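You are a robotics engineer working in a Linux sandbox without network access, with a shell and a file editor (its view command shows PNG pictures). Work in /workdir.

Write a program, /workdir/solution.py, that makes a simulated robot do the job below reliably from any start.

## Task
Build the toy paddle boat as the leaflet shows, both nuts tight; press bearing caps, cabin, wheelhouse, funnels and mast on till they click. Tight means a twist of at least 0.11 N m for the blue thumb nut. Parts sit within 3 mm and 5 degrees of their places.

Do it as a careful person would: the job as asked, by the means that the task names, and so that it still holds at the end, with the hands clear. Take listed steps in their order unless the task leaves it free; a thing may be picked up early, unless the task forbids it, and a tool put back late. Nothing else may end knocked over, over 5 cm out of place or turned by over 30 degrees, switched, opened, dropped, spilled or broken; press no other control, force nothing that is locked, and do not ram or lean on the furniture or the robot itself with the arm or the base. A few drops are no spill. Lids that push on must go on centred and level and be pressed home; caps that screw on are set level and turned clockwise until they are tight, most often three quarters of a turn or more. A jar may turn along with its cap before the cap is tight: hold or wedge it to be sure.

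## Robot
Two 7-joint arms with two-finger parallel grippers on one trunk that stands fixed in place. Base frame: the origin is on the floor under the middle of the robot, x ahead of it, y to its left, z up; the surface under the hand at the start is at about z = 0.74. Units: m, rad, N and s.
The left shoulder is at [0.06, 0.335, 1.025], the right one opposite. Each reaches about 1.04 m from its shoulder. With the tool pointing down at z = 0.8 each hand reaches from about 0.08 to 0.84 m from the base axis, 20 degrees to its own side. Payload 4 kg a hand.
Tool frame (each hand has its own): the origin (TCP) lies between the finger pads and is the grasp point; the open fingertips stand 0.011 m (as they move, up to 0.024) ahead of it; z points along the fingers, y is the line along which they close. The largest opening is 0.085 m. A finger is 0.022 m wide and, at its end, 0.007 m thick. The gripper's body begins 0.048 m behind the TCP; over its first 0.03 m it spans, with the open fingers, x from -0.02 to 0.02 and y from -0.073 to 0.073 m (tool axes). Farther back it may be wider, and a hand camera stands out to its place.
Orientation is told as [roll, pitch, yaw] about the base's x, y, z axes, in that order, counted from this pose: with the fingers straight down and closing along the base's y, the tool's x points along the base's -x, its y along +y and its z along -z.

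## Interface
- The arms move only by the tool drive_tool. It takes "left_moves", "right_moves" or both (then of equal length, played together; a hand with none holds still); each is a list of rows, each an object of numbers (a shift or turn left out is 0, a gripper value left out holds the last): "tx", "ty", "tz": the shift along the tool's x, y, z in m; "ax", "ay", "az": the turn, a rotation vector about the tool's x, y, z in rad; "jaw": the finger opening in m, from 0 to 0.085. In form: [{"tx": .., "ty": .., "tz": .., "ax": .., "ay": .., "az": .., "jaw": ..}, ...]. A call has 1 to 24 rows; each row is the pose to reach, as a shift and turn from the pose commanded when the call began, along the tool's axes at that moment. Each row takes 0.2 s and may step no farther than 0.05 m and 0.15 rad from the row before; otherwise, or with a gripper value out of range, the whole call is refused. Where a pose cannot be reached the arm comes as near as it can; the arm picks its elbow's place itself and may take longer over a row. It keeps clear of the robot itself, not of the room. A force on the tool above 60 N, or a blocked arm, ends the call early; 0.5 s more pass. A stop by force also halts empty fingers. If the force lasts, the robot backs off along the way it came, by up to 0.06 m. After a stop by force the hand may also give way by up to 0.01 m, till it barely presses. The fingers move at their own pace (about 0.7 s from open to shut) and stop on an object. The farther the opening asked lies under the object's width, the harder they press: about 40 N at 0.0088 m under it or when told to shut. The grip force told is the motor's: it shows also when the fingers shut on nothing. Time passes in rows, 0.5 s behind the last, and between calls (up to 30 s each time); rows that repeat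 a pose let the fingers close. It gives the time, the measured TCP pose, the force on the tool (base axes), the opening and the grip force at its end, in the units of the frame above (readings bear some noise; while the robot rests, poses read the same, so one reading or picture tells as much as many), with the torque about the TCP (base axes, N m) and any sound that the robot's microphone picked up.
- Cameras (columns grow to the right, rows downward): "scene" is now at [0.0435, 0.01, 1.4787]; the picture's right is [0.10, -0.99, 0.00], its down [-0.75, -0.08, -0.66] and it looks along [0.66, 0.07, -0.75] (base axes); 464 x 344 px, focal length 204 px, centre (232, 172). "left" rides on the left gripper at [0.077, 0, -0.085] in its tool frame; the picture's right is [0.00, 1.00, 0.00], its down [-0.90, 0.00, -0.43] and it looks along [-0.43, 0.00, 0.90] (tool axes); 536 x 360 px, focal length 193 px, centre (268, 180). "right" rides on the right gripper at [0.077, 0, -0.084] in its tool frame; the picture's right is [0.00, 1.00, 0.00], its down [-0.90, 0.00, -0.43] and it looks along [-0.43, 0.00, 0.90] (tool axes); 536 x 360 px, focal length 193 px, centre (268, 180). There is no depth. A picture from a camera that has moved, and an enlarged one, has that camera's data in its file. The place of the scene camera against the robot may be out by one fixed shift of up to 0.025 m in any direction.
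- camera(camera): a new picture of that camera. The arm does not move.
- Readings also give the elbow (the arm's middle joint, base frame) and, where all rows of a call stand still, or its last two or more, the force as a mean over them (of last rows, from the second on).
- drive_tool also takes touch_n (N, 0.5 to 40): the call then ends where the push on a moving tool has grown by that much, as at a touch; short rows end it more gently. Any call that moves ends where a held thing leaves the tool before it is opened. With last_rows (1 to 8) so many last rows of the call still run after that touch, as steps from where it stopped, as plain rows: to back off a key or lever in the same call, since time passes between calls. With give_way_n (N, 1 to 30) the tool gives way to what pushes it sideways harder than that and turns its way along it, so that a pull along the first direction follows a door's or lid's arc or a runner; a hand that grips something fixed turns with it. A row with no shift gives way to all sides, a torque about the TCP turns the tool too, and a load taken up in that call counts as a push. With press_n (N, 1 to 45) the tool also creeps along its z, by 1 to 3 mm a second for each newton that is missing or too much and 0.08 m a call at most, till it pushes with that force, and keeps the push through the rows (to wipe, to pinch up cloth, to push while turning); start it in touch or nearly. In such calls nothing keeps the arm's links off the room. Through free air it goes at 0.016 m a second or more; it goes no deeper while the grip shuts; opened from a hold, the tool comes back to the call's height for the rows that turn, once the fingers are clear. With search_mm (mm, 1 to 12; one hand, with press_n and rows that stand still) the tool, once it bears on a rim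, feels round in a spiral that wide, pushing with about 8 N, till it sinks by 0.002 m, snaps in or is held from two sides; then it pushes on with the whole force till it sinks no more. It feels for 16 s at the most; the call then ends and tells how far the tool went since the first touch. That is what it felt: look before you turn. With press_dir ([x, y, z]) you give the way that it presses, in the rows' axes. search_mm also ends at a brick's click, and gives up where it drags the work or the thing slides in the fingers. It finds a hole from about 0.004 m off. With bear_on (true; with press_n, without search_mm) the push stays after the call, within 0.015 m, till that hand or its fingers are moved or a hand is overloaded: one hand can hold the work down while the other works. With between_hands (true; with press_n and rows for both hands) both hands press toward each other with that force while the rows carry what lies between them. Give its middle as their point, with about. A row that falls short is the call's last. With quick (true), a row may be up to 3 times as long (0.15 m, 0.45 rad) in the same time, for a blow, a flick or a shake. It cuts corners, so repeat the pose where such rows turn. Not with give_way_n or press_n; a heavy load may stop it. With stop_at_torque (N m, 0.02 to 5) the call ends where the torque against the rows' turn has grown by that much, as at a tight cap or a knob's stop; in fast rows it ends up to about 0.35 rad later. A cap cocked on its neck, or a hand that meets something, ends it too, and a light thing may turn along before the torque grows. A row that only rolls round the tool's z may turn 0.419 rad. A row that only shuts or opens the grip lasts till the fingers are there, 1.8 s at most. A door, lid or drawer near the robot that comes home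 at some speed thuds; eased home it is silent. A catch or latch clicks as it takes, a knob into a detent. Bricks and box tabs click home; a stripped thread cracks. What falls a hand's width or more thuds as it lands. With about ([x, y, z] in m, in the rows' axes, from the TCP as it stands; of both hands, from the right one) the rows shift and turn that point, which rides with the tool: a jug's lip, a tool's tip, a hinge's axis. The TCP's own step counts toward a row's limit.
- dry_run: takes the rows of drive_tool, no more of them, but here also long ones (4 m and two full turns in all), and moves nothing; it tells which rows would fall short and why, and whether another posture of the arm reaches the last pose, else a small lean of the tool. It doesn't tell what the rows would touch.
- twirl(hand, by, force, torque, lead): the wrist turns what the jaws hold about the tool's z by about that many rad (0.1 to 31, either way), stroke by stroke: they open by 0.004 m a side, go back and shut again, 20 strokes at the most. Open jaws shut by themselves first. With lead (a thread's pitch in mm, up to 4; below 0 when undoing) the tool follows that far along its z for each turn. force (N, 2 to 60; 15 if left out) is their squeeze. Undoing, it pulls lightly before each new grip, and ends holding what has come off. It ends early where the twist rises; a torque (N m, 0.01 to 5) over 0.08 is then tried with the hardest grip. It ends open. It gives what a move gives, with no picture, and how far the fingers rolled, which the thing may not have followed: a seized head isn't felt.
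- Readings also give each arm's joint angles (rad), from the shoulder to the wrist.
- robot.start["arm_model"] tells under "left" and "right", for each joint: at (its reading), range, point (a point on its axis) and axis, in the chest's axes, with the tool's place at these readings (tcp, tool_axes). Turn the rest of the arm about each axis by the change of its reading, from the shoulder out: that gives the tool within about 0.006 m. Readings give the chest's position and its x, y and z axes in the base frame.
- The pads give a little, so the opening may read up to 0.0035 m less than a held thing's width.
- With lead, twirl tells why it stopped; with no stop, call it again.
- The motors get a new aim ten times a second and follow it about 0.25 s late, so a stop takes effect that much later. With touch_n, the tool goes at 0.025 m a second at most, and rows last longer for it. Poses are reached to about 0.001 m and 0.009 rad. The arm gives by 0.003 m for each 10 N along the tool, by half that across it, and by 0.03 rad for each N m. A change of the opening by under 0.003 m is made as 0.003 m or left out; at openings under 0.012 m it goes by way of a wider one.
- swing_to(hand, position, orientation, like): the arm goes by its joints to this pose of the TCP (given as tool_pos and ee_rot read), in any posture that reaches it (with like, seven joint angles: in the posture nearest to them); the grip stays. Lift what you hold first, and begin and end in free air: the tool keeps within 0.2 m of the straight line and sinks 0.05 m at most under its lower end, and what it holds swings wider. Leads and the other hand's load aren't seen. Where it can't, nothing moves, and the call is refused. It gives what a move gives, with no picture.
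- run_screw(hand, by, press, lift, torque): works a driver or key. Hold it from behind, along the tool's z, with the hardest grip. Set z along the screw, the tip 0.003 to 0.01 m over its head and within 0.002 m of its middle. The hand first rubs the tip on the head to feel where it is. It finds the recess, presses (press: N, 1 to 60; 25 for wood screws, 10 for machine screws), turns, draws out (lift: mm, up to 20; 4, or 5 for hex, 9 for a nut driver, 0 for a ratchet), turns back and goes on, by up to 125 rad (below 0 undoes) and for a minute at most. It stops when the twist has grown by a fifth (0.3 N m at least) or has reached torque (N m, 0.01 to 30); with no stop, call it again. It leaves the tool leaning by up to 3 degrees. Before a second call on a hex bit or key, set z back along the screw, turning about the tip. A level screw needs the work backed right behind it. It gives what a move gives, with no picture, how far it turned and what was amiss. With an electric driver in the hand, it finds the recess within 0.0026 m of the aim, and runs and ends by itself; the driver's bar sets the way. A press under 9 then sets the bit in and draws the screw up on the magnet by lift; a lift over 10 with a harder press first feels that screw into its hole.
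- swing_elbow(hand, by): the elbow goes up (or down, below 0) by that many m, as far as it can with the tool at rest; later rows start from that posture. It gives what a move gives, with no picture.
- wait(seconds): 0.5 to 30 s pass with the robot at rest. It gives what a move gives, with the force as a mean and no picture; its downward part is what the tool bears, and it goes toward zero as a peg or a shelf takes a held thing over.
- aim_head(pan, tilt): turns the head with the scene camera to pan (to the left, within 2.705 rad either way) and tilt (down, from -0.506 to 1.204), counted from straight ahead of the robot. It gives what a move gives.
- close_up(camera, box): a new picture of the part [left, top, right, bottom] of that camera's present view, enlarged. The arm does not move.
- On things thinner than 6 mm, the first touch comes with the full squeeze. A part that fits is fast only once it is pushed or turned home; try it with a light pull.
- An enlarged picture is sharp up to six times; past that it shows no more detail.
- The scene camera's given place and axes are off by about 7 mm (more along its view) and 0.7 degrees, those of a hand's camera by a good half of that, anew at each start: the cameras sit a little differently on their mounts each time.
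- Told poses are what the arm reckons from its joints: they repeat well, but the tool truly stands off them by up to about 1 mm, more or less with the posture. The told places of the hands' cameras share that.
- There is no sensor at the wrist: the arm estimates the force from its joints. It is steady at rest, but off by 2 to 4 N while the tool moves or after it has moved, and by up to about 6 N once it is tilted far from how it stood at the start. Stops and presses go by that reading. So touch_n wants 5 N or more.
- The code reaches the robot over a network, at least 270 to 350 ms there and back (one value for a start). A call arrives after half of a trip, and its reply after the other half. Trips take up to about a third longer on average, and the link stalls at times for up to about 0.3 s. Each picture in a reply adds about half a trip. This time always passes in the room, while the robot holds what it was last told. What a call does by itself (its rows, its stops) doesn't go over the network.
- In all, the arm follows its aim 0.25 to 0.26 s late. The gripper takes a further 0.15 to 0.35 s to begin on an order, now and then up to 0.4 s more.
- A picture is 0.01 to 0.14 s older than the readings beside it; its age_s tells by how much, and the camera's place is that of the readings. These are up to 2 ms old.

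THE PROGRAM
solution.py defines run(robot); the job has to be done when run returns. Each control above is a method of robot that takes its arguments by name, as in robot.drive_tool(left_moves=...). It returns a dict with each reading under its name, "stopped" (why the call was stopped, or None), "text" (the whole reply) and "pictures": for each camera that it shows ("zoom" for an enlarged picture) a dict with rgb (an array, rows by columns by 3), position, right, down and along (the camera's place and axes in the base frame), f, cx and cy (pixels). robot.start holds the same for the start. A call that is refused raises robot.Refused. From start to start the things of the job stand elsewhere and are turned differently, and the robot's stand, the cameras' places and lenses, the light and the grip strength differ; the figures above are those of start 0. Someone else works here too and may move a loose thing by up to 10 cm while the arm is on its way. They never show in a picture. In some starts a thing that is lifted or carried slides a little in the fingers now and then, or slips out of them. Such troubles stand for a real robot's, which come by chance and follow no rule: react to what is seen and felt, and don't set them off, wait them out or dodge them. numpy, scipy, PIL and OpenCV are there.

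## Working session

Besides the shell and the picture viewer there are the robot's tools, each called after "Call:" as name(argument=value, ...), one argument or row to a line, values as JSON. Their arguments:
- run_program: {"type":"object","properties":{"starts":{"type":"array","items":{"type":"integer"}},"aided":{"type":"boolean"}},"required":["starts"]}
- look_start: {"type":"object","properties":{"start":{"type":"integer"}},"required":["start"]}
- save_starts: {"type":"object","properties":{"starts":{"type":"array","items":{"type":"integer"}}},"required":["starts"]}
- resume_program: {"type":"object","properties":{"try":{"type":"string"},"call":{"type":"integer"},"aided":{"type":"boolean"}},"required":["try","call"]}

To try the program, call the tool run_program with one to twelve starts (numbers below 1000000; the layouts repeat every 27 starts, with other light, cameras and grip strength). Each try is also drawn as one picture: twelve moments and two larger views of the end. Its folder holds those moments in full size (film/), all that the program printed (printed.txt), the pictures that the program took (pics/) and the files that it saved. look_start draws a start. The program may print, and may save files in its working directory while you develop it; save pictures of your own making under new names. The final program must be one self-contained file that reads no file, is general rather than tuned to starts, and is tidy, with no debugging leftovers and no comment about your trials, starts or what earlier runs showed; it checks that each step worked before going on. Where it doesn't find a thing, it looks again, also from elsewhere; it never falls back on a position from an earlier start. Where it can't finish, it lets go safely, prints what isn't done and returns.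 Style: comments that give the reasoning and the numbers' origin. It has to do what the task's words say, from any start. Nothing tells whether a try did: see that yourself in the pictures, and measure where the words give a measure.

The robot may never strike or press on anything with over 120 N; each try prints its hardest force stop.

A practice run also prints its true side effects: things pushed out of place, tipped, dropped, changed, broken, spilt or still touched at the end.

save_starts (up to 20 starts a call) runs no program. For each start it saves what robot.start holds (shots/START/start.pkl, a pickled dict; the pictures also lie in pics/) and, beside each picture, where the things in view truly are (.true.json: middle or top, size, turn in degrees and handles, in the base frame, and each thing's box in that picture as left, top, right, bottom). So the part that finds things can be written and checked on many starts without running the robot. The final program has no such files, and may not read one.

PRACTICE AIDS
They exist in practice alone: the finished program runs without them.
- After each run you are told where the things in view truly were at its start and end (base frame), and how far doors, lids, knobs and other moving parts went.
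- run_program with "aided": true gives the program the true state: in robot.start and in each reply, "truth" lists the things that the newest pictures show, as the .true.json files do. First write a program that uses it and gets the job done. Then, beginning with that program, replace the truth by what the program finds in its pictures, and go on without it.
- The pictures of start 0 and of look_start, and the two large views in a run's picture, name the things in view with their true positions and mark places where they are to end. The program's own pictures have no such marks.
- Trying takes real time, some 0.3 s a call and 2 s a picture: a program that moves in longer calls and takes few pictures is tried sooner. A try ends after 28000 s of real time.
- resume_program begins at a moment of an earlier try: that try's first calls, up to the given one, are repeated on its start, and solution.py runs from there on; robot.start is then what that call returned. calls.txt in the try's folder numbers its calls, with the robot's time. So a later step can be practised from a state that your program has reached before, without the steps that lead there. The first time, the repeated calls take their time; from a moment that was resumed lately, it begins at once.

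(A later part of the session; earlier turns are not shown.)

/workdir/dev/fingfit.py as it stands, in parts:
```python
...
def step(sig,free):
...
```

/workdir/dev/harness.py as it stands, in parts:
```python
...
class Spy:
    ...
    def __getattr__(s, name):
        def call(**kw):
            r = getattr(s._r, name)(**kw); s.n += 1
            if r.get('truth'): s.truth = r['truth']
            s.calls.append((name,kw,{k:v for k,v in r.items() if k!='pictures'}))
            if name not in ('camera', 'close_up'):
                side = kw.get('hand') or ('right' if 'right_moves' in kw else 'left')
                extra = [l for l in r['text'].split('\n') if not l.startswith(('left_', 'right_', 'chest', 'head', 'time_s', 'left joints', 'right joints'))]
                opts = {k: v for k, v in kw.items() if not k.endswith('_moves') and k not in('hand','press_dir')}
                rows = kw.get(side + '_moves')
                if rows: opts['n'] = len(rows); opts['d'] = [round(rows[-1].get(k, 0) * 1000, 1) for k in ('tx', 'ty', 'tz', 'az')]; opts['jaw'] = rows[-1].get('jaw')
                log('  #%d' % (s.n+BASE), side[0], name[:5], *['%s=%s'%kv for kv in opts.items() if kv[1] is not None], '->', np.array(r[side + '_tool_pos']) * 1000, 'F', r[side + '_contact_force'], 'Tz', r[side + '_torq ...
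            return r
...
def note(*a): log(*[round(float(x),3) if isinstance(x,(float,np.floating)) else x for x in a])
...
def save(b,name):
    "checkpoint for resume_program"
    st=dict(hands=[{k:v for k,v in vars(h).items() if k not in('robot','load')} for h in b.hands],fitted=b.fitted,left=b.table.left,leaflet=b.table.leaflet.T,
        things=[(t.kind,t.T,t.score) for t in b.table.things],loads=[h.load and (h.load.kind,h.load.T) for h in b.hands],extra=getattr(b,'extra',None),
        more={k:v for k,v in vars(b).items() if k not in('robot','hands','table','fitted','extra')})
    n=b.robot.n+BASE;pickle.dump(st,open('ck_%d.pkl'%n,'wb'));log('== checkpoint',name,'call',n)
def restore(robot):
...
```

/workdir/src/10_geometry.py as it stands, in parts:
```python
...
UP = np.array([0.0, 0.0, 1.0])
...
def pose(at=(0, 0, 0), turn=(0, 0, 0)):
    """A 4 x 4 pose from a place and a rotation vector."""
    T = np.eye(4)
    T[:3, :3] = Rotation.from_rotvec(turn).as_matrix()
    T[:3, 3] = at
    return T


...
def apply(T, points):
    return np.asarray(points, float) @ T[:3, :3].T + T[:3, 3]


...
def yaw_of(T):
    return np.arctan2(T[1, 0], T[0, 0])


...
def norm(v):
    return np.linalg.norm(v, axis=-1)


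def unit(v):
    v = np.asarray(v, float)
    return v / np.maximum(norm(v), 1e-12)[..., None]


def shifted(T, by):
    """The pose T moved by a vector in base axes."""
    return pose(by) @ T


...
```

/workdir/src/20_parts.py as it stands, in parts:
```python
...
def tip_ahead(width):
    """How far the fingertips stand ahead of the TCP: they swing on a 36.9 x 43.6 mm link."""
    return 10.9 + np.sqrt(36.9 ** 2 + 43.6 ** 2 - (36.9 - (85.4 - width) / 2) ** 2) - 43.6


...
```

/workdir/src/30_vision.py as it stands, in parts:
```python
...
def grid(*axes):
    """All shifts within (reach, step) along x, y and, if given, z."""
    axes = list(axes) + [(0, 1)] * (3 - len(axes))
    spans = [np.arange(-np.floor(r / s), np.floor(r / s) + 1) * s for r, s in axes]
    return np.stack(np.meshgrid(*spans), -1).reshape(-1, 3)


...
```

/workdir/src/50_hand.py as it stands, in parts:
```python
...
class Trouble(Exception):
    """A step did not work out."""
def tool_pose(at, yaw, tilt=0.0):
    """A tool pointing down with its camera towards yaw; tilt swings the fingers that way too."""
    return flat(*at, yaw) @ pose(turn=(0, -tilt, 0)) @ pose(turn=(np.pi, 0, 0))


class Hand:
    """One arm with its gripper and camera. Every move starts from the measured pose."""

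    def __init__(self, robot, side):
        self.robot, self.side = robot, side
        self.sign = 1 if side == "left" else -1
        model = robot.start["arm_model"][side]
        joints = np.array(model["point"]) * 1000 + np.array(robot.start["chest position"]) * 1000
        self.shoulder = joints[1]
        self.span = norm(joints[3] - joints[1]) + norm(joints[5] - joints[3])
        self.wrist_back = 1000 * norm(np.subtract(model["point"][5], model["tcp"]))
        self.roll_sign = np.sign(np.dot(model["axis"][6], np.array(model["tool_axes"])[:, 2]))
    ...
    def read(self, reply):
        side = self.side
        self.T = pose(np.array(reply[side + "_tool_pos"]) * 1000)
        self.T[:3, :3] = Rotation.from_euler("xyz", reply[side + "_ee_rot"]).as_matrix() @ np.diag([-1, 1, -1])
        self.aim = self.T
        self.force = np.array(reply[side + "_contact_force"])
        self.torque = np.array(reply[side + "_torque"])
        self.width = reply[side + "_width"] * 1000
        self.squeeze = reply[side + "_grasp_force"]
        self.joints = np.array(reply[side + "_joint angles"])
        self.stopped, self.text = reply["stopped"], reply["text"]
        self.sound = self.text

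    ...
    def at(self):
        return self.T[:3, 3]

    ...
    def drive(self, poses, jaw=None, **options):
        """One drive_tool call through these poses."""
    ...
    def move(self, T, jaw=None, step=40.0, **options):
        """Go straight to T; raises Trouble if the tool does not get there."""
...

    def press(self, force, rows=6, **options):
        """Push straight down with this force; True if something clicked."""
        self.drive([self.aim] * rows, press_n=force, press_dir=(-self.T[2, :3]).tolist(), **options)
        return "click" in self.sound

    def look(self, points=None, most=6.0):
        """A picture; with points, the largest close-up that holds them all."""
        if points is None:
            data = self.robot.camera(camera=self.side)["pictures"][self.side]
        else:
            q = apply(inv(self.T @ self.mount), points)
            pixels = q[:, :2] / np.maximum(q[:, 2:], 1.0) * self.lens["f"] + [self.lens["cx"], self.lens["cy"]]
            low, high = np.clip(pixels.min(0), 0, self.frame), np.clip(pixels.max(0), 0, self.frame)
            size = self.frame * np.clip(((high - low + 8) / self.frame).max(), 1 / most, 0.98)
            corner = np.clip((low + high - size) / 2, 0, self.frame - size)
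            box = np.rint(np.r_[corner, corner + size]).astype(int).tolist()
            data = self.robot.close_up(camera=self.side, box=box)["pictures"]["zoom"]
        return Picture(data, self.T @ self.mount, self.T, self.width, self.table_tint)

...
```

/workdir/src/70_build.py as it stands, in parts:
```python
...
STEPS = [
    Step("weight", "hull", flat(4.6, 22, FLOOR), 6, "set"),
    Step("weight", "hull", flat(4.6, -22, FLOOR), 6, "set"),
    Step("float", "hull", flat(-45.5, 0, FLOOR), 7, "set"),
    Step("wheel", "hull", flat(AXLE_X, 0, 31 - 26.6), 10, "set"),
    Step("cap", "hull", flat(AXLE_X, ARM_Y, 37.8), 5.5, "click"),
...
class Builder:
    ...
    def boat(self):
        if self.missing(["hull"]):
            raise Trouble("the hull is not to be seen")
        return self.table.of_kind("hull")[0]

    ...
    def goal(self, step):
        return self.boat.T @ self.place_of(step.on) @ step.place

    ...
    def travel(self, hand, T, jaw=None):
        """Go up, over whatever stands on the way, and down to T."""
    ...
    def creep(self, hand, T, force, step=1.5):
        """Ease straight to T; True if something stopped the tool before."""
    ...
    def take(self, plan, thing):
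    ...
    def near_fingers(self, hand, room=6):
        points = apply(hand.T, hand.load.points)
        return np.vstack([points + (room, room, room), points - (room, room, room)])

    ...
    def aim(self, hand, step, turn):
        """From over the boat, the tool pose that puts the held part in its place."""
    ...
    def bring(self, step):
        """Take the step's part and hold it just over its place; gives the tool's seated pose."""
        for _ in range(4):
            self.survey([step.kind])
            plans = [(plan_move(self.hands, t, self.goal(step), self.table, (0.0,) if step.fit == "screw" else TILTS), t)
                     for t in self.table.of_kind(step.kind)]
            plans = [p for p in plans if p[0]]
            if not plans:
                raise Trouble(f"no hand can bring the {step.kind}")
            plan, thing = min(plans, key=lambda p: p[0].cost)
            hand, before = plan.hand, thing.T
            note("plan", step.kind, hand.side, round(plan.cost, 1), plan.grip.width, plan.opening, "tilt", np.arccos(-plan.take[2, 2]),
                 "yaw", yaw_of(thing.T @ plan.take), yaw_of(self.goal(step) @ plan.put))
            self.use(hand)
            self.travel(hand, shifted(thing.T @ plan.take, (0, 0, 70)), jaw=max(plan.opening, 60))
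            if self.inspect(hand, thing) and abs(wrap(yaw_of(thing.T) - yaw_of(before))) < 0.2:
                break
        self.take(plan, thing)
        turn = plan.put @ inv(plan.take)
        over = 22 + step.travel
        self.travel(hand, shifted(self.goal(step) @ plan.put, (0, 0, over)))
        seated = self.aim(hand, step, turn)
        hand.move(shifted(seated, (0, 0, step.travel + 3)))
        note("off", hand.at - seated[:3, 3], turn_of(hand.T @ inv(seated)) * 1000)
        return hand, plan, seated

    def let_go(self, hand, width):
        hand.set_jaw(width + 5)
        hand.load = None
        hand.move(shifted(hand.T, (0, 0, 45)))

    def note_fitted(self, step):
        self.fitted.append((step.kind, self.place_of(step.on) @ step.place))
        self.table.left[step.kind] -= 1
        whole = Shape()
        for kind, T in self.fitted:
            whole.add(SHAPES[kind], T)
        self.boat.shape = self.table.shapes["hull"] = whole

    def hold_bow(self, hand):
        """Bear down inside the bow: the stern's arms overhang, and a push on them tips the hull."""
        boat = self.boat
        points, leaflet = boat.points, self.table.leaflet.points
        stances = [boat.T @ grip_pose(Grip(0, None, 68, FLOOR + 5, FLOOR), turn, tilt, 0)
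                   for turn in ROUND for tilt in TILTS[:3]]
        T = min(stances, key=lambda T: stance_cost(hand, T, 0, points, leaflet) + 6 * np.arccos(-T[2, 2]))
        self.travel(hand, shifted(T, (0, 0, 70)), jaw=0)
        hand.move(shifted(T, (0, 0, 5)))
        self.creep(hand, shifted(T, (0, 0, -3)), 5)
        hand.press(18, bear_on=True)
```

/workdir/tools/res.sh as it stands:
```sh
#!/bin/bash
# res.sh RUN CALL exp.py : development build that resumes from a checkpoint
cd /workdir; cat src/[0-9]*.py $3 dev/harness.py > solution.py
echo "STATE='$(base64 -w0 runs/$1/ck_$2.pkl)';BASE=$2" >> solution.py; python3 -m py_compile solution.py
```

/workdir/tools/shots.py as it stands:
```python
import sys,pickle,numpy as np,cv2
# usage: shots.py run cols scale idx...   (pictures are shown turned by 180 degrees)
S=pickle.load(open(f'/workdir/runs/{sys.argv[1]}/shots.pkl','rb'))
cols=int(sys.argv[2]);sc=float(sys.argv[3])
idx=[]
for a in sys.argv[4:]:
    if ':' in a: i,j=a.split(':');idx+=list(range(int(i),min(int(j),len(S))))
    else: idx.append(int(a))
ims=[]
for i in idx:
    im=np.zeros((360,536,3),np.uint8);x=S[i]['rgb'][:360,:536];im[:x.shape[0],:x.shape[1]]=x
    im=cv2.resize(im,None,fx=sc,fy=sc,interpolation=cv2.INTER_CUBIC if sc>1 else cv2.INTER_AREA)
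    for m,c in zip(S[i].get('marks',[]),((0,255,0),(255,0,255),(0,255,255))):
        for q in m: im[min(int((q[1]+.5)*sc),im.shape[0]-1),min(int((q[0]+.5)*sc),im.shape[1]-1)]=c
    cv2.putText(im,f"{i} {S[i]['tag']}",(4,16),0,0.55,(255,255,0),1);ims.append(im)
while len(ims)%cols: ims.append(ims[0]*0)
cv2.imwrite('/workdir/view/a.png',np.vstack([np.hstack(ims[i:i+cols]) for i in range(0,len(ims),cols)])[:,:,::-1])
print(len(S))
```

View /workdir/runs/015_start2/film.png

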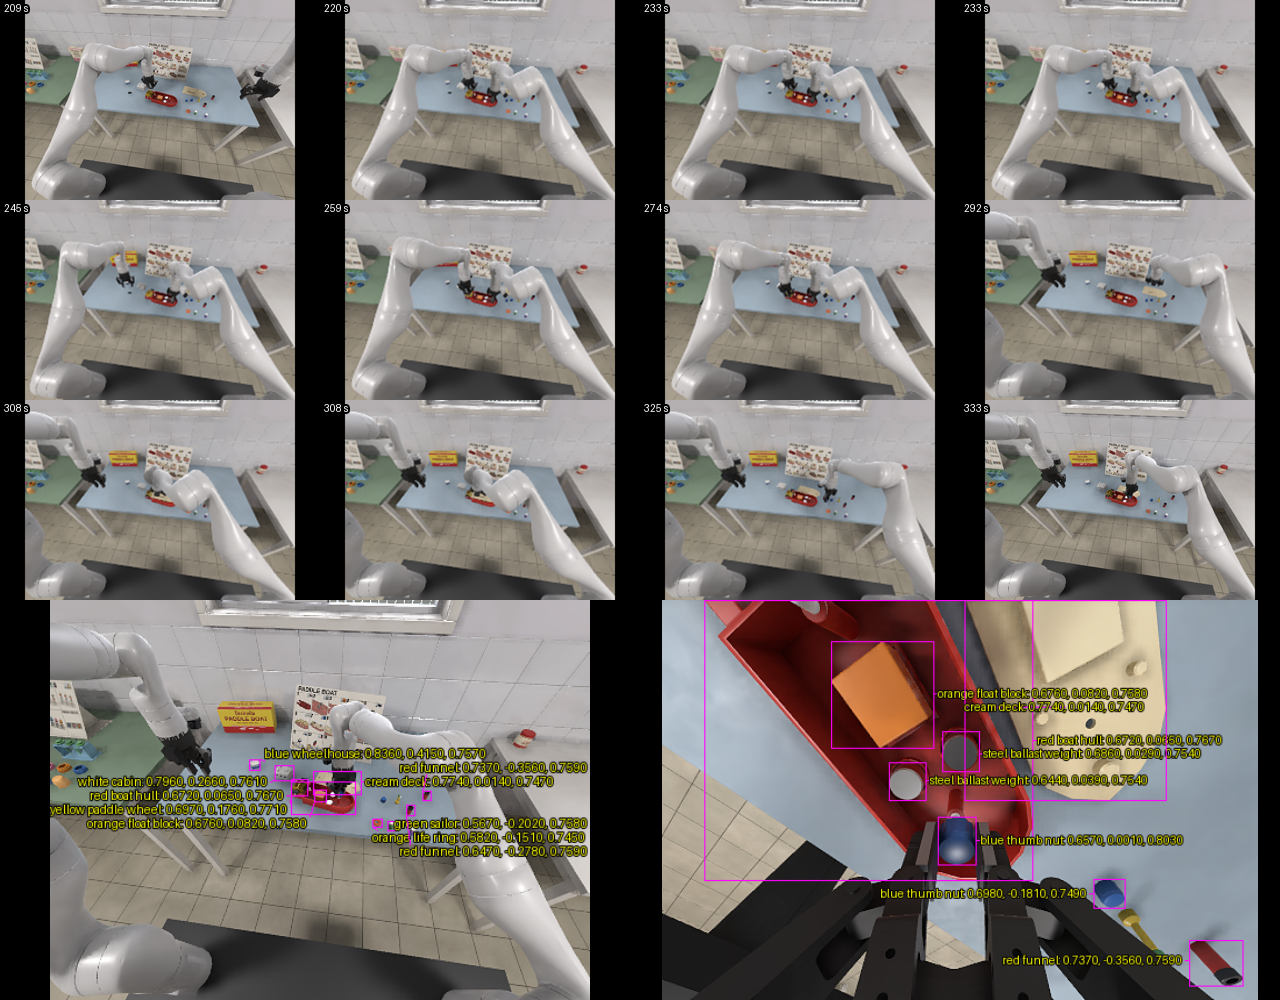

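```bash
cd /workdir && sed -n '43,62p' runs/015_start2/log.txt | cut -c1-200; grep -c click runs/015_start2/log.txt; python3 - <<'E'
import pickle
C=pickle.load(open('/workdir/runs/015_start2/calls.pkl','rb'))
print(C[4][2]['text'][:420]);print(C[4][2].keys())
E
python3 tools/shots.py 015_start2 3 .9 6 7 8 11 12 13
```

```text
  #150 l drive n=2 d=[0.3, -1.0, 19.6, -17.2] -> [656.4 185.5 811.8] F [-0.3, 0.7, 3.0] Tz -0.13 w 30.1 56.1  
off [-0.57 -0.03  8.7 ] [ 0.72  0.49 -0.62]
  #151 l drive touch_n=5 n=9 d=[0.2, -0.1, 11.1, -0.2] -> [656.3 185.6 804.7] F [-0.7, 0.5, 4.0] Tz 0.08 w 30.1 56.0 stopped in row 7 (left hand): the force on the tool changed by as much as was asked
depth [-0.67  0.07  1.6 ]
  #152 l drive press_n=8 n=6 d=[0.0, 0.0, 0.0, 0.0] -> [656.9 185.6 804.4] F [-1.7, 0.7, 8.1] Tz 0.03 w 30.1 56.0  
press 8 [-0.07  0.07  1.3 ]
  #153 l drive press_n=12 n=6 d=[0.0, 0.0, 0.0, 0.0] -> [656.9 185.6 804.4] F [-3.1, 1.0, 11.2] Tz 0.02 w 30.1 56.3  
press 12 [-0.07  0.07  1.3 ]
  #154 l drive press_n=16 n=6 d=[0.0, 0.0, 0.0, 0.0] -> [656.9 185.5 804.3] F [-4.9, 1.6, 15.6] Tz 0.0 w 30.1 55.1  
press 16 [-0.07 -0.03  1.2 ]
  #155 l drive press_n=22 n=6 d=[0.0, 0.0, 0.0, 0.0] -> [657.  185.4 803.4] F [-7.5, 2.2, 21.1] Tz 0.11 w 30.1 55.4  ['heard: snap']
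press 22 [ 0.03 -0.13  0.3 ]
  #156 l drive press_n=30 n=6 d=[0.0, 0.0, 0.0, 0.0] -> [658.6 185.5 803. ] F [-10.6, 3.4, 29.9] Tz -0.05 w 30.1 55.6  
press 30 [ 1.63 -0.03 -0.1 ]
  #157 l drive press_n=40 n=6 d=[0.0, 0.0, 0.0, 0.0] -> [660.3 185.4 801.6] F [-11.1, 3.8, 39.1] Tz -0.08 w 30.1 55.8  
press 40 [ 3.33 -0.13 -1.5 ]
  #38 picture 7 zoom 3.9
  #159 l drive n=3 d=[0.0, 0.0, 0.0, 0.0] jaw=0.035 -> [660.  185.6 801.1] F [-0.5, -0.7, 2.8] Tz 0.17 w 34.7 0.0  
  #160 l drive n=3 d=[0.4, -0.1, -44.5, 2.0] -> [657.8 185.4 820.9] F [0.7, -0.9, -0.1] Tz 0.21 w 34.7 0.1  
  #161 l drive n=2 d=[2.1, -0.7, -25.2, 1.0] -> [659.7 185.7 846. ] F [0.8, -0.2, 0.5] Tz -0.11 w 34.7 0.0  
0
time_s: 222.4
left_tool_pos: [0.7305, 0.1677, 0.8101]
left_ee_rot: [0.002, 0.153, 2.923]
left_contact_force: [-1.2, 0.7, 2.8]
left_torque: [-0.3, 0.03, -0.1]
left_width: 0.0301
left_grasp_force: 55.4
left_joint angles: [0.236, 1.016, 0.002, 0.986, 0.0, 0.988, -0.017]
left_elbow: [0.409, 0.2521, 1.247]
right_tool_pos: [0.6499, -0.0279, 0.7671]
right_ee_rot: [-0.005, -0.002, 1.351]
right_contact_force: [-2.7, -2.0, 17.
dict_keys(['stopped', 'text', 'time_s', 'left_tool_pos', 'left_ee_rot', 'left_contact_force', 'left_torque', 'left_width', 'left_grasp_force', 'left_joint angles', 'left_elbow', 'right_tool_pos', 'right_ee_rot', 'right_contact_force', 'right_still pressing with', 'right_torque', 'right_width', 'right_grasp_force', 'right_joint angles', 'right_elbow', "left joints allow a turn about the tool's z of", 'chest position', 'chest axes', 'head pan, tilt', 'stopped in row 6 (left hand)'])
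20
```

View /workdir/view/a.png

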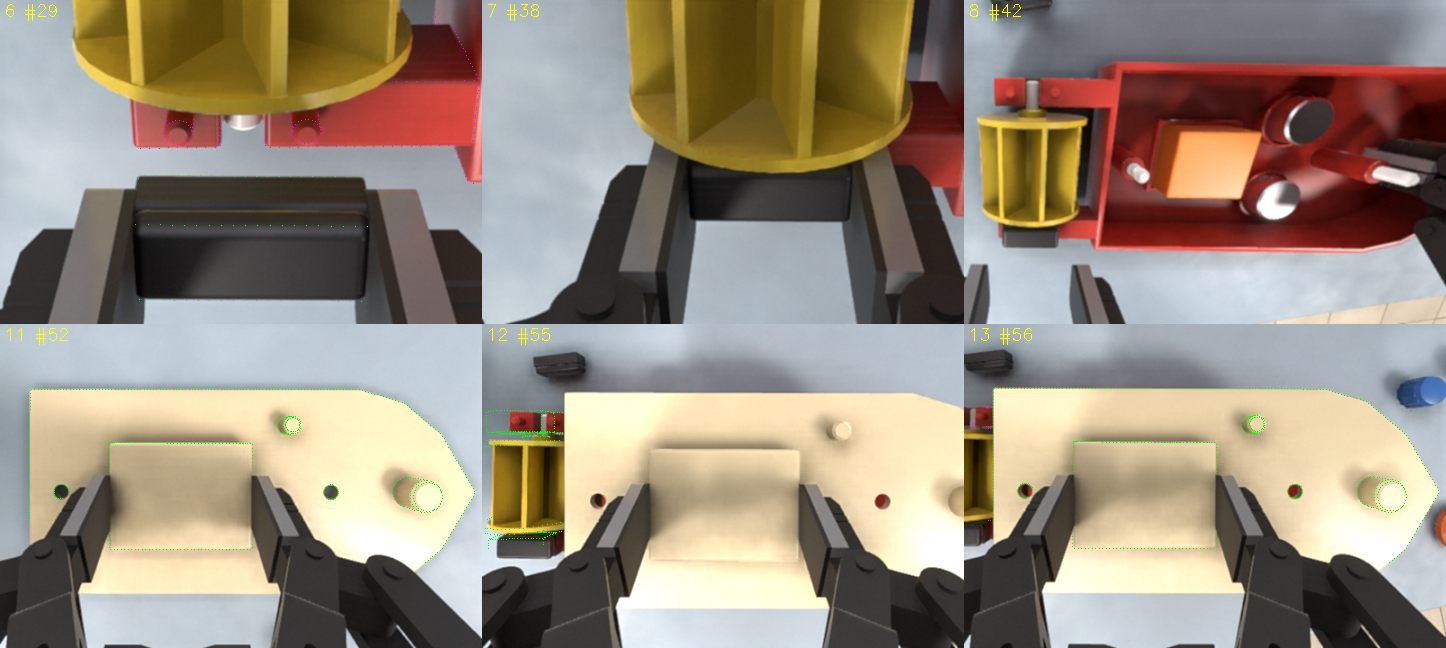

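```bash
cd /workdir && python3 - <<'E'
import pickle
C=pickle.load(open('/workdir/runs/015_start2/calls.pkl','rb'))
base=set(C[0][2])
for i in (2,3,30,34,36,38,39):
    n,kw,r=C[i];print(121+i,{k:v for k,v in r.items() if k not in base},r['stopped'])
E
python3 - <<'E'
s=open('/workdir/src/50_hand.py').read()
a=s.index("    def press(");b=s.index("    def look(")
s=s[:a]+'''    def press(self, force, rows=6, **options):
        """Push down with this force; True if something clicked.

        An outstretched arm that is pushed straight down slides outwards, so the push leans in.
        """
        way = unit(-UP - self.LEAN * unit((self.at - self.shoulder) * (1, 1, 0)))
        self.drive([self.aim] * rows, press_n=force, press_dir=(way @ self.aim[:3, :3]).tolist(), **options)
        return "snap" in self.sound or "click" in self.sound

'''+s[b:]
s=s.replace("self.sound = self.text",'self.sound = str(reply.get("heard", ""))').replace('''Every move starts from the measured pose."""
''','''Every move starts from the measured pose."""
    LEAN = 0.15
''')
open('/workdir/src/50_hand.py','w').write(s)
s=open('/workdir/src/70_build.py').read()
s=s.replace("np.arccos(-T[2, 2])","norm(T[:2, 2])").replace("np.arccos(-plan.take[2, 2])","norm(plan.take[:2, 2])")
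s=s.replace("""        self.travel(hand, shifted(self.goal(step) @ plan.put, (0, 0, over)))
        seated = self.aim(hand, step, turn)
""","""        view = shifted(self.goal(step) @ plan.put, (0, 0, over))
        if step.kind == "deck":
            view = shifted(view, -90 * unit(view[:3, 0] * (1, 1, 0)))
        self.travel(hand, view)
        seated = self.aim(hand, step, turn)
        if step.kind == "deck":
            hand.move(shifted(seated, (0, 0, over)))
""")
open('/workdir/src/70_build.py','w').write(s)
s=open('/workdir/dev/harness.py').read()
s=s.replace("r['stopped'] or '', extra or '')","(r['stopped'] or '')[:60], [e[:300] for e in extra if not e.startswith('stopped in')] or '')")
open('/workdir/dev/harness.py','w').write(s)
E
cat > dev/e7.py <<'E'
def click(b,h,seated):
    b.creep(h,shifted(seated,(0,0,-2.5)),5);note('depth',h.at-seated[:3,3])
    if h.at[2]-seated[2,3]>3:
        h.press(10,search_mm=3);note('search',h.at-seated[:3,3])
    if h.at[2]-seated[2,3]>3: raise Trouble('high')
    for f in (8,14,20,26,32,40):
        c=h.press(f);note('press',f,h.at-seated[:3,3])
        if c: break
    h.press(2)
def run(robot):
    b=restore(robot);h,r=b.hands;seated,=b.extra
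    b.hold_bow(r)
    click(b,h,seated)
    b.let_go(h,30);b.note_fitted(STEPS[4])
    use=b.use;b.use=lambda h:None
    h,plan,seated=b.bring(STEPS[5]);click(b,h,seated);b.let_go(h,30);b.note_fitted(STEPS[5])
    del b.use
    r.move(shifted(r.T,(0,0,70)));save(b,'caps')
    st=STEPS[6]
    h,plan,seated=b.bring(st);b.creep(h,shifted(seated,(0,0,-2.5)),5);note('depth',h.at-seated[:3,3])
    if h.at[2]-seated[2,3]>3:
        h.press(10,search_mm=3);note('search',h.at-seated[:3,3])
    if h.at[2]-seated[2,3]>3: raise Trouble('high')
    b.let_go(h,plan.grip.width);b.note_fitted(st);save(b,'deck')
    h,plan,seated=b.bring(STEPS[7]);b.extra=(seated,);save(b,'nut over')
E
tools/res.sh 013_start2 120 dev/e7.py
```

```text
123 {'stopped in row 7 (right hand)': "the force on the tool changed by as much as was asked; the commanded pose now lies on the row's line, as far along as the tool got"} stopped in row 7 (right hand): the force on the tool changed by as much as was asked; the commanded pose now lies on the row's line, as far along as the tool got
124 {'left_mean force': [-0.35, 0.22, 0.61], 'right_mean force': [-2.32, -1.96, 14.67], 'right_still pressing with': 18} None
151 {'right_still pressing with': 18, "left joints allow a turn about the tool's z of": [3.665, -3.491], 'stopped in row 7 (left hand)': "the force on the tool changed by as much as was asked; the commanded pose now lies on the row's line, as far along as the tool got"} stopped in row 7 (left hand): the force on the tool changed by as much as was asked; the commanded pose now lies on the row's line, as far along as the tool got
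155 {'left_mean force': [-6.96, 2.16, 20.16], 'right_mean force': [-2.12, -1.83, 17.94], 'right_still pressing with': 18, "left joints allow a turn about the tool's z of": [3.665, -3.491], 'heard': 'snap'} None
157 {'left_mean force': [-10.77, 3.76, 36.92], 'right_mean force': [-0.62, -1.58, 17.23], 'right_still pressing with': 18, "left joints allow a turn about the tool's z of": [3.665, -3.491]} None
159 {'left_mean force': [-0.64, -0.19, 2.58], 'right_mean force': [-1.96, -2.12, 18.92], 'right_still pressing with': 18, "left joints allow a turn about the tool's z of": [3.491, -3.491]} None
160 {'right_still pressing with': 18, "left joints allow a turn about the tool's z of": [3.491, -3.491]} None
```

Call:
resume_program(
  try="013_start2",
  call=120,
)

```text
start 2: the program ran to its end; ended at 322 s after 64 calls; force stops 0; side effects: boat nut0 is still touched; picture: runs/016_start2/film.png
truly, at the start (base frame, m): red boat hull middle [0.67, 0.065, 0.767], turned -103.0 degrees; steel ballast weight middle [0.592, 0.254, 0.75], turned -86.0 degrees; steel ballast weight middle [0.643, 0.347, 0.75], turned -86.0 degrees; orange float block middle [0.583, 0.412, 0.754], turned -80.0 degrees; yellow paddle wheel middle [0.676, 0.274, 0.766], turned -83.0 degrees; cream deck middle [0.799, -0.216, 0.747], turned -104.0 degrees; green sailor middle [0.567, -0.202, 0.758], turned -99.0 degrees; purple sailor middle [0.55, -0.276, 0.758], turned -98.0 degrees; orange life ring middle [0.582, -0.151, 0.745], turned -82.0 degrees; black bearing cap middle [0.663, 0.424, 0.746], turned -83.0 degrees; black bearing cap middle [0.713, 0.357, 0.746], turned -77.0 degrees; blue thumb nut middle [0.687, -0.139, 0.749], turned -72.0 degrees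; blue thumb nut middle [0.698, -0.181, 0.749], turned -107.0 degrees; white cabin middle [0.796, 0.266, 0.761], turned -103.0 degrees; blue wheelhouse middle [0.836, 0.415, 0.757], turned -144.0 degrees; red funnel middle [0.647, -0.278, 0.759], turned -62.0 degrees
truly, at the end (base frame, m): red boat hull middle [0.67, 0.065, 0.767], turned -103.0 degrees; steel ballast weight middle [0.642, 0.038, 0.754], turned -100.0 degrees; steel ballast weight middle [0.685, 0.028, 0.754], turned -84.0 degrees; orange float block middle [0.674, 0.082, 0.758], turned -103.0 degrees; yellow paddle wheel middle [0.695, 0.176, 0.771], turned -103.0 degrees; cream deck middle [0.664, 0.038, 0.785], turned -103.0 degrees; green sailor middle [0.567, -0.202, 0.758], turned -99.0 degrees; orange life ring middle [0.582, -0.151, 0.745], turned -82.0 degrees; black bearing cap middle [0.73, 0.168, 0.784], turned -103.0 degrees; black bearing cap middle [0.661, 0.184, 0.784], turned -103.0 degrees; blue thumb nut middle [0.656, 0.002, 0.806], turned -55.0 degrees; white cabin middle [0.796, 0.266, 0.761], turned -103.0 degrees; blue wheelhouse middle [0.836, 0.415, 0.757], turned -144.0 degrees; red funnel middle [0.647, -0.278, 0.759], turned -62.0 degrees; red funnel middle [0.737, -0.356, 0.759], turned -86.0 degrees; boat leaflet middle [1.055, 0.058, 0.873], turned -100.0 degrees
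```

```bash
cd /workdir && grep -E -v '  #' runs/016_start2/log.txt | grep -v -E '^(inspect|load)'; grep -E -A1 'press_n' runs/016_start2/log.txt | grep '  #'| sed 's/n=6 d=.0.0, 0.0, 0.0, 0.0. //' | cut -c1-380
```

```text
depth [-0.45  0.4   0.92]
press 8 [0.25 0.2  0.62]
press 14 [0.15 0.2  0.52]
press 20 [-0.05  0.8  -0.28]
plan cap left 4.0 29.8 41.8 tilt 0.0 yaw 0.219 -0.223
boat 0.85 [664.46  37.6  739.47] -1.789 [ 1.03  0.06 -0.53] [ 1.82 -2.06]
base 0.83 [-0.44 -0.03 -0.02] [-0.1  -0.01  0.48]
off [0.61 0.04 8.22] [-2.31 -3.46  1.61]
depth [0.01 0.24 1.22]
press 8 [0.51 0.14 1.02]
press 14 [0.31 0.14 0.92]
press 20 [ 0.01  0.34 -0.08]
== checkpoint caps call 154
plan deck right 6.1 61.9 73.9 tilt 0.435 yaw -0.238 -0.219
boat 0.83 [663.41  38.62 738.86] -1.796 [-1.05  1.02 -1.14] [ 0.21 -0.38]
base 0.82 [-0.09  0.11  0.03] [ 0.07 -0.07 -0.09]
off [ 0.18 -0.37 18.91] [ 0.54 -1.22  3.49]
depth [0.48 0.23 1.11]
== checkpoint deck call 171
plan nut right 5.5 21.4 33.4 tilt 0.0 yaw 1.047 1.346
boat 0.9 [663.43  39.26 739.87] -1.8 [ 0.02  0.64 -0.13] [ 0.04 -0.09]
base 0.58 [ 0.06  0.08 -0.  ] [-0.   -0.    0.06]
off [ 0.13 -0.39 16.35] [-2.69 -3.98 -0.01]
== checkpoint nut over call 184
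  #124 r drive press_n=18 bear_on=True -> [649.  -28.7 767. ] F [-3.4, -2.3, 19.1] Tz -0.13 w 0.0 46.4  
  #125 l drive touch_n=5 n=9 d=[-2.0, -0.0, 10.3, 5.6] -> [730.2 168.1 805.5] F [-0.7, 0.7, 2.9] Tz -0.18 w 30.1 55.4 stopped in row 8 (left hand): the force on the tool changed  
  #126 l drive press_n=8 -> [730.9 167.9 805.2] F [-2.6, 1.3, 8.8] Tz -0.19 w 30.1 56.6  
  #127 l drive press_n=14 -> [730.8 167.9 805.1] F [-2.6, 1.6, 14.5] Tz -0.2 w 30.1 56.2  
  #128 l drive press_n=20 -> [730.6 168.5 804.3] F [-5.6, 2.3, 21.0] Tz -0.04 w 30.1 55.6  ['heard: snap']
  #129 l drive press_n=2 -> [730.6 168.5 804.4] F [-0.6, 1.8, 0.3] Tz -0.04 w 30.1 56.6  
  #130 l drive n=3 d=[0.0, 0.0, 0.0, 0.0] jaw=0.035 -> [730.6 167.2 805.8] F [-0.8, 0.6, 2.7] Tz 0.03 w 34.7 0.0  
  #147 l drive press_n=8 -> [657.2 184.7 805.4] F [-2.3, 0.4, 8.8] Tz -0.06 w 30.1 56.2  
  #148 l drive press_n=14 -> [657.  184.7 805.3] F [-2.7, 0.3, 13.7] Tz -0.05 w 30.1 55.8  
  #149 l drive press_n=20 -> [656.7 184.9 804.3] F [-5.7, 1.4, 21.4] Tz -0.02 w 30.1 55.5  ['heard: snap']
  #150 l drive press_n=2 -> [656.7 184.9 804.5] F [0.0, -0.6, 0.3] Tz -0.05 w 30.1 55.8  
  #151 l drive n=3 d=[0.0, 0.0, 0.0, 0.0] jaw=0.035 -> [656.9 184.8 805.3] F [0.6, -0.8, 2.1] Tz -0.07 w 34.7 0.1  
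```

```bash
cd /workdir && cat > dev/e8.py <<'E'
def run(robot):
    b=restore(robot);l,h=b.hands;seated,=b.extra
    b.creep(h,shifted(seated,(0,0,-2.5)),5);note('depth',h.at-seated[:3,3])
    h.press(5);note('depth',h.at-seated[:3,3])
    h.look(b.near_fingers(h,20))
    for k in range(3):
        h.drive([h.aim@pose(turn=(0,0,.2*i)) for i in (1,2,3,4,4,4)],press_n=5,stop_at_torque=.15);note('roll',h.at-seated[:3,3],yaw_of(h.T),h.torque)
    h.look(b.near_fingers(h,20))
    h.press(2)
    for k in range(2):
        h.read(robot.twirl(hand='right',by=6.28,force=15,torque=.15,lead=2));note('twirl',h.at-seated[:3,3],yaw_of(h.T),h.torque,h.stopped)
        h.look(apply(seated@h.load.T,grid((25,25),(25,25))))
E
tools/res.sh 016_start2 184 dev/e8.py
```

```text
(no output)
```

Call:
resume_program(
  try="016_start2",
  call=184,
  aided=true,
)

```text
start 2: the program ran to its end; ended at 403 s after 12 calls; force stops 0; side effects: none; picture: runs/017_start2/film.png
truly, at the start (base frame, m): red boat hull middle [0.67, 0.065, 0.767], turned -103.0 degrees; steel ballast weight middle [0.592, 0.254, 0.75], turned -86.0 degrees; steel ballast weight middle [0.643, 0.347, 0.75], turned -86.0 degrees; orange float block middle [0.583, 0.412, 0.754], turned -80.0 degrees; yellow paddle wheel middle [0.676, 0.274, 0.766], turned -83.0 degrees; cream deck middle [0.799, -0.216, 0.747], turned -104.0 degrees; green sailor middle [0.567, -0.202, 0.758], turned -99.0 degrees; purple sailor middle [0.55, -0.276, 0.758], turned -98.0 degrees; orange life ring middle [0.582, -0.151, 0.745], turned -82.0 degrees; black bearing cap middle [0.663, 0.424, 0.746], turned -83.0 degrees; black bearing cap middle [0.713, 0.357, 0.746], turned -77.0 degrees; blue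 thumb nut middle [0.687, -0.139, 0.749], turned -72.0 degrees; blue thumb nut middle [0.698, -0.181, 0.749], turned -107.0 degrees; white cabin middle [0.796, 0.266, 0.761], turned -103.0 degrees; blue wheelhouse middle [0.836, 0.415, 0.757], turned -144.0 degrees; red funnel middle [0.647, -0.278, 0.759], turned -62.0 degrees
truly, at the end (base frame, m): red boat hull middle [0.672, 0.065, 0.767], turned -104.0 degrees; steel ballast weight middle [0.643, 0.038, 0.754], turned -101.0 degrees; steel ballast weight middle [0.686, 0.028, 0.754], turned -85.0 degrees; orange float block middle [0.677, 0.082, 0.758], turned -103.0 degrees; yellow paddle wheel middle [0.7, 0.175, 0.771], turned -104.0 degrees; cream deck middle [0.665, 0.038, 0.785], turned -104.0 degrees; green sailor middle [0.567, -0.202, 0.758], turned -99.0 degrees; orange life ring middle [0.582, -0.151, 0.745], turned -82.0 degrees; black bearing cap middle [0.734, 0.167, 0.784], turned -104.0 degrees; black bearing cap middle [0.666, 0.184, 0.784], turned -104.0 degrees; blue thumb nut middle [0.657, 0.003, 0.795], turned 167.0 degrees; white cabin middle [0.796, 0.266, 0.761], turned -103.0 degrees; blue wheelhouse middle [0.836, 0.415, 0.757], turned -144.0 degrees; red funnel middle [0.647, -0.278, 0.759], turned -62.0 degrees; red funnel middle [0.737, -0.356, 0.759], turned -86.0 degrees; boat leaflet middle [1.055, 0.058, 0.873], turned -100.0 degrees
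```

```bash
cd /workdir && cut -c1-520 runs/017_start2/log.txt; python3 - <<'E'
import pickle
for n,kw,r in pickle.load(open('/workdir/runs/017_start2/calls.pkl','rb')):
    t=[t for t in r.get('truth') or [] if 'nut' in t['name']]
    if n=='close_up':print([(a['centre'],a['yaw'],a['tilt'],[ (k,v) for k,v in a.items() if k not in('name','centre','yaw','tilt','size','box','foot_top_z')]) for a in t][:1])
E
python3 tools/shots.py 017_start2 4 .7 0:4
```

```text
  #185 r drive touch_n=5 n=14 d=[0.2, -0.1, 18.6, -0.0] -> [655.1   3.5 815.4] F [0.9, 0.7, 0.7] Tz 0.03 w 22.0 53.9 stopped in row 11 (right hand): the force on the tool change 
depth [-0.07  0.01  6.85]
  #186 r drive press_n=5 n=6 d=[0.0, 0.0, 0.0, 0.0] -> [655.2   3.5 815.4] F [-0.4, -0.3, 5.9] Tz 0.02 w 22.0 54.4  
depth [0.03 0.01 6.85]
  #3 picture 0 zoom 4.7
  #188 r drive press_n=5 stop_at_torque=0.15 n=6 d=[0.0, 0.0, 0.0, 800.0] -> [655.2   3.5 815.2] F [1.1, -0.2, 5.4] Tz 0.02 w 22.0 54.9  
roll [0.03 0.01 6.65] 0.54 [-0.23  0.39  0.02]
  #189 r drive press_n=5 stop_at_torque=0.15 n=6 d=[0.0, 0.0, 0.0, 800.0] -> [655.2   3.6 815.1] F [-0.4, -0.6, 3.6] Tz -0.01 w 22.0 54.5  
roll [0.03 0.11 6.55] -0.257 [-0.14 -0.03 -0.01]
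  #190 r drive press_n=5 stop_at_torque=0.15 n=6 d=[0.0, 0.0, 0.0, 800.0] -> [655.2   3.7 815. ] F [0.1, -0.3, 5.1] Tz 0.02 w 22.0 54.9  
roll [0.03 0.21 6.45] -1.055 [-0.03 -0.04  0.02]
  #7 picture 1 zoom 3.3
  #192 r drive press_n=2 n=6 d=[0.0, 0.0, 0.0, 0.0] -> [655.2   3.7 815. ] F [-0.6, -0.3, 2.9] Tz 0.01 w 22.0 54.5  
  #193 r twirl by=6.28 force=15 torque=0.15 lead=2 -> [655.8   4.  814.2] F [0.2, 0.2, 0.4] Tz -0.04 w 32.9 0.0  ['fingers rolled: 6.283', 'strokes: 3']
twirl [0.63 0.51 5.65] -1.058 [-0.14  0.05 -0.04] None
  #10 picture 2 zoom 4.4
  #195 r twirl by=6.28 force=15 torque=0.15 lead=2 -> [655.8   3.6 813. ] F [0.6, -0.5, -0.4] Tz -0.06 w 32.9 0.1  ['fingers rolled: 6.283', 'strokes: 3']
twirl [0.63 0.11 4.45] -1.053 [-0.03  0.19 -0.06] None
  #12 picture 3 zoom 4.4
[([0.656, 0.003, 0.797], -55.0, 0, [])]
[([0.656, 0.003, 0.797], 168.0, 0, [])]
[([0.657, 0.003, 0.796], 167.0, 0, [])]
[([0.657, 0.003, 0.795], 167.0, 0, [])]
4
```

View /workdir/view/a.png

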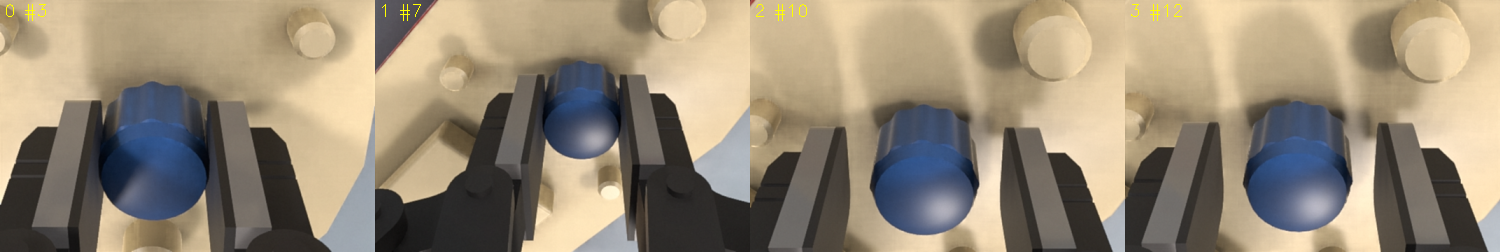

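```bash
cd /workdir && cat > dev/e8.py <<'E'
def hold(b,hand,x,z,tilt=0.45,yaw=None):
    T=tool_pose(apply(b.boat.T,(x,0,z)),yaw,tilt)@pose((0,0,-tip_ahead(0)-2))
    b.travel(hand,shifted(T,(0,0,50)),jaw=0);hand.move(shifted(T,(0,0,6)));b.creep(hand,shifted(T,(0,0,-4)),5);hand.press(22,bear_on=True)
def run(robot):
    b=restore(robot);l,h=b.hands;seated,=b.extra
    b.creep(h,shifted(seated,(0,0,-2.5)),5);note('depth',h.at-seated[:3,3])
    h.drive([h.aim@pose(turn=(0,0,.2*i)) for i in (1,2,3,4,5,6,7,8,8)],press_n=5);h.press(2)
    T=tool_pose(apply(b.boat.T,(-92,26,41)),-0.9,0.6)@pose((0,0,-tip_ahead(0)-2))
    l.move(shifted(T,(-40,60,120)),jaw=0);l.move(shifted(T,(0,0,6)));b.creep(l,shifted(T,(0,0,-4)),5);l.press(22,bear_on=True)
    for k in range(3):
        h.read(robot.twirl(hand='right',by=31,force=15,torque=.15,lead=1));note('twirl',h.at-seated[:3,3],yaw_of(h.T),h.torque,h.stopped)
        h.look(apply(seated@h.load.T,grid((25,25),(25,25))))
        if h.at[2]-seated[2,3]<1:break
    b.extra=(seated,);save(b,'tight')
    for tq in (.15,.2,.3,.45):
        h.read(robot.twirl(hand='right',by=3,force=15,torque=tq,lead=1));note('twirl',h.at-seated[:3,3],yaw_of(h.T),h.torque,h.stopped)
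        h.look(apply(seated@h.load.T,grid((25,25),(25,25))))
E
tools/res.sh 016_start2 184 dev/e8.py
cat > tools/nut.py <<'E'
import pickle,sys
for n,kw,r in pickle.load(open(f'/workdir/runs/{sys.argv[1]}/calls.pkl','rb')):
    if n=='close_up':
        t=[t for t in r.get('truth') or [] if 'nut' in t['name'] and t['centre'][2]>.78];h=[t['yaw'] for t in r.get('truth') or [] if 'hull' in t['name'] or 'deck' in t['name']]
        print([(a['centre'],a['yaw']) for a in t],h[:1],end='; ')
E
```

```text
(no output)
```

Call:
resume_program(
  try="016_start2",
  call=184,
  aided=true,
)

```text
start 2: the program ran to its end; ended at 566 s after 21 calls; force stops 0; side effects: boat deck is still touched; picture: runs/018_start2/film.png
truly, at the start (base frame, m): red boat hull middle [0.67, 0.065, 0.767], turned -103.0 degrees; steel ballast weight middle [0.592, 0.254, 0.75], turned -86.0 degrees; steel ballast weight middle [0.643, 0.347, 0.75], turned -86.0 degrees; orange float block middle [0.583, 0.412, 0.754], turned -80.0 degrees; yellow paddle wheel middle [0.676, 0.274, 0.766], turned -83.0 degrees; cream deck middle [0.799, -0.216, 0.747], turned -104.0 degrees; green sailor middle [0.567, -0.202, 0.758], turned -99.0 degrees; purple sailor middle [0.55, -0.276, 0.758], turned -98.0 degrees; orange life ring middle [0.582, -0.151, 0.745], turned -82.0 degrees; black bearing cap middle [0.663, 0.424, 0.746], turned -83.0 degrees; black bearing cap middle [0.713, 0.357, 0.746], turned -77.0 degrees; blue thumb nut middle [0.687, -0.139, 0.749], turned -72.0 degrees; blue thumb nut middle [0.698, -0.181, 0.749], turned -107.0 degrees; white cabin middle [0.796, 0.266, 0.761], turned -103.0 degrees; blue wheelhouse middle [0.836, 0.415, 0.757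], turned -144.0 degrees; red funnel middle [0.647, -0.278, 0.759], turned -62.0 degrees
truly, at the end (base frame, m): red boat hull middle [0.671, 0.066, 0.767], turned -105.0 degrees; yellow paddle wheel middle [0.699, 0.176, 0.771], turned -105.0 degrees; cream deck middle [0.665, 0.039, 0.785], turned -105.0 degrees; green sailor middle [0.567, -0.202, 0.758], turned -99.0 degrees; orange life ring middle [0.582, -0.151, 0.745], turned -82.0 degrees; black bearing cap middle [0.666, 0.185, 0.784], turned -104.0 degrees; blue thumb nut middle [0.655, 0.004, 0.791], turned -73.0 degrees; blue wheelhouse middle [0.836, 0.415, 0.757], turned -144.0 degrees; red funnel middle [0.647, -0.278, 0.759], turned -62.0 degrees; red funnel middle [0.737, -0.356, 0.759], turned -86.0 degrees; boat leaflet middle [1.055, 0.058, 0.873], turned -100.0 degrees
```

```bash
cd /workdir && grep -v picture runs/018_start2/log.txt | tail -22 | cut -c1-420; python3 tools/nut.py 018_start2; python3 tools/shots.py 018_start2 4 .7 0:4; grep twirl runs/018_start2/calls.txt | cut -c1-100
```

```text
depth [ 0.03 -0.19  6.85]
  #186 r drive press_n=5 n=9 d=[0.0, 0.0, 0.0, 1600.0] -> [655.1   3.4 815.1] F [2.0, -0.6, 5.1] Tz -0.1 w 22.0 54.8  
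  #187 r drive press_n=2 n=6 d=[0.0, 0.0, 0.0, 0.0] -> [656.3   3.1 815.1] F [1.9, -0.5, 0.5] Tz -0.07 w 22.0 54.7  
  #188 l drive n=9 d=[131.2, 235.6, 101.3, 852.8] jaw=0.0 -> [660.9 194.1 922.9] F [-0.4, -0.7, 1.7] Tz 0.22 w 0.0 45.4  
  #189 l drive n=5 d=[-5.4, 6.0, 134.7, -0.2] -> [700.9 134.6 808.7] F [0.2, -0.2, 3.1] Tz -0.13 w 0.0 44.9  
  #190 l drive touch_n=5 n=8 d=[-5.7, 0.1, 8.3, -0.2] -> [701.1 134.5 807.7] F [-0.5, 0.7, 4.8] Tz -0.01 w 0.0 45.3 stopped in row 5 (left hand): the force on the tool changed  
  #191 l drive press_n=22 bear_on=True n=6 d=[0.0, 0.0, 0.0, 0.0] -> [700.7 134.1 807.5] F [-4.1, 1.8, 22.9] Tz -0.15 w 0.0 45.7  
  #192 r twirl by=31 force=15 torque=0.15 lead=1 -> [657.2   4.1 812.9] F [0.1, 0.2, 0.4] Tz -0.17 w 32.5 0.0  ['fingers rolled: 14.661', 'strokes: 6']
twirl [2.03 0.61 4.35] -2.365 [-0.03 -0.02 -0.17] None
  #194 r twirl by=31 force=15 torque=0.15 lead=1 -> [657.5   3.5 811.1] F [0.6, -0.7, -0.5] Tz 0.04 w 32.5 0.0  ['fingers rolled: 15.708', 'strokes: 6']
twirl [2.33 0.01 2.55] -2.371 [-0.05 -0.03  0.04] None
  #196 r twirl by=31 force=15 torque=0.15 lead=1 -> [657.5   2.9 810.4] F [1.9, -0.6, 0.1] Tz -0.14 w 32.5 0.0 the twist at the wrist rose to the torque asked for ['fingers rolled: 5.62', 'strokes: 4', 'stopped: the twist at the wrist rose to the torque asked for']
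twirl [ 2.33 -0.59  1.85] -1.069 [ 0.08  0.15 -0.14] the twist at the wrist rose to the torque asked for
== checkpoint tight call 197
  #198 r twirl by=3 force=15 torque=0.15 lead=1 -> [656.7   2.9 811.1] F [0.3, -0.8, 0.9] Tz 0.02 w 32.5 0.1 the twist at the wrist rose to the torque asked for ['fingers rolled: 0.035', 'strokes: 2', 'stopped: the twist at the wrist rose to the torque asked for']
twirl [ 1.53 -0.59  2.55] -1.104 [0.15 0.01 0.02] the twist at the wrist rose to the torque asked for
  #200 r twirl by=3 force=15 torque=0.2 lead=1 -> [656.2   3.1 810.8] F [1.3, -0.3, -1.0] Tz -0.17 w 32.5 0.1 the twist at the wrist rose to the torque asked for ['fingers rolled: 0.035', 'strokes: 2', 'stopped: the twist at the wrist rose to the torque asked for']
twirl [ 1.03 -0.39  2.25] -1.149 [ 0.03  0.11 -0.17] the twist at the wrist rose to the torque asked for
  #202 r twirl by=3 force=15 torque=0.3 lead=1 -> [656.3   2.3 809.6] F [-0.7, -0.3, -1.5] Tz -0.2 w 32.5 0.1 the twist at the wrist rose to the torque asked for ['fingers rolled: 0.017', 'strokes: 2', 'stopped: the twist at the wrist rose to the torque asked for']
twirl [ 1.13 -1.19  1.05] -1.287 [ 0.   -0.33 -0.2 ] the twist at the wrist rose to the torque asked for
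  #204 r twirl by=3 force=15 torque=0.45 lead=1 -> [655.    2.1 809.3] F [2.1, -0.2, -0.3] Tz -0.1 w 32.5 0.1 the twist at the wrist rose to the torque asked for ['fingers rolled: 0.017', 'strokes: 2', 'stopped: the twist at the wrist rose to the torque asked for']
twirl [-0.17 -1.39  0.75] -1.341 [-0.08  0.31 -0.1 ] the twist at the wrist rose to the torque asked for
[([0.657, 0.002, 0.794], 93.0)] [-103.0]; [([0.658, 0.002, 0.792], -84.0)] [-103.0]; [([0.658, 0.002, 0.791], -67.0)] [-103.0]; [([0.658, 0.002, 0.791], -66.0)] [-103.0]; [([0.657, 0.002, 0.791], -68.0)] [-103.0]; [([0.656, 0.003, 0.791], -71.0)] [-104.0]; [([0.655, 0.004, 0.791], -73.0)] [-105.0]; 7
192 400.6 s twirl
194 473.8 s twirl
196 514.6 s twirl
198 527.4 s twirl
200 539.6 s twirl
202 552.4 s twirl
204 565.0 s twirl
```

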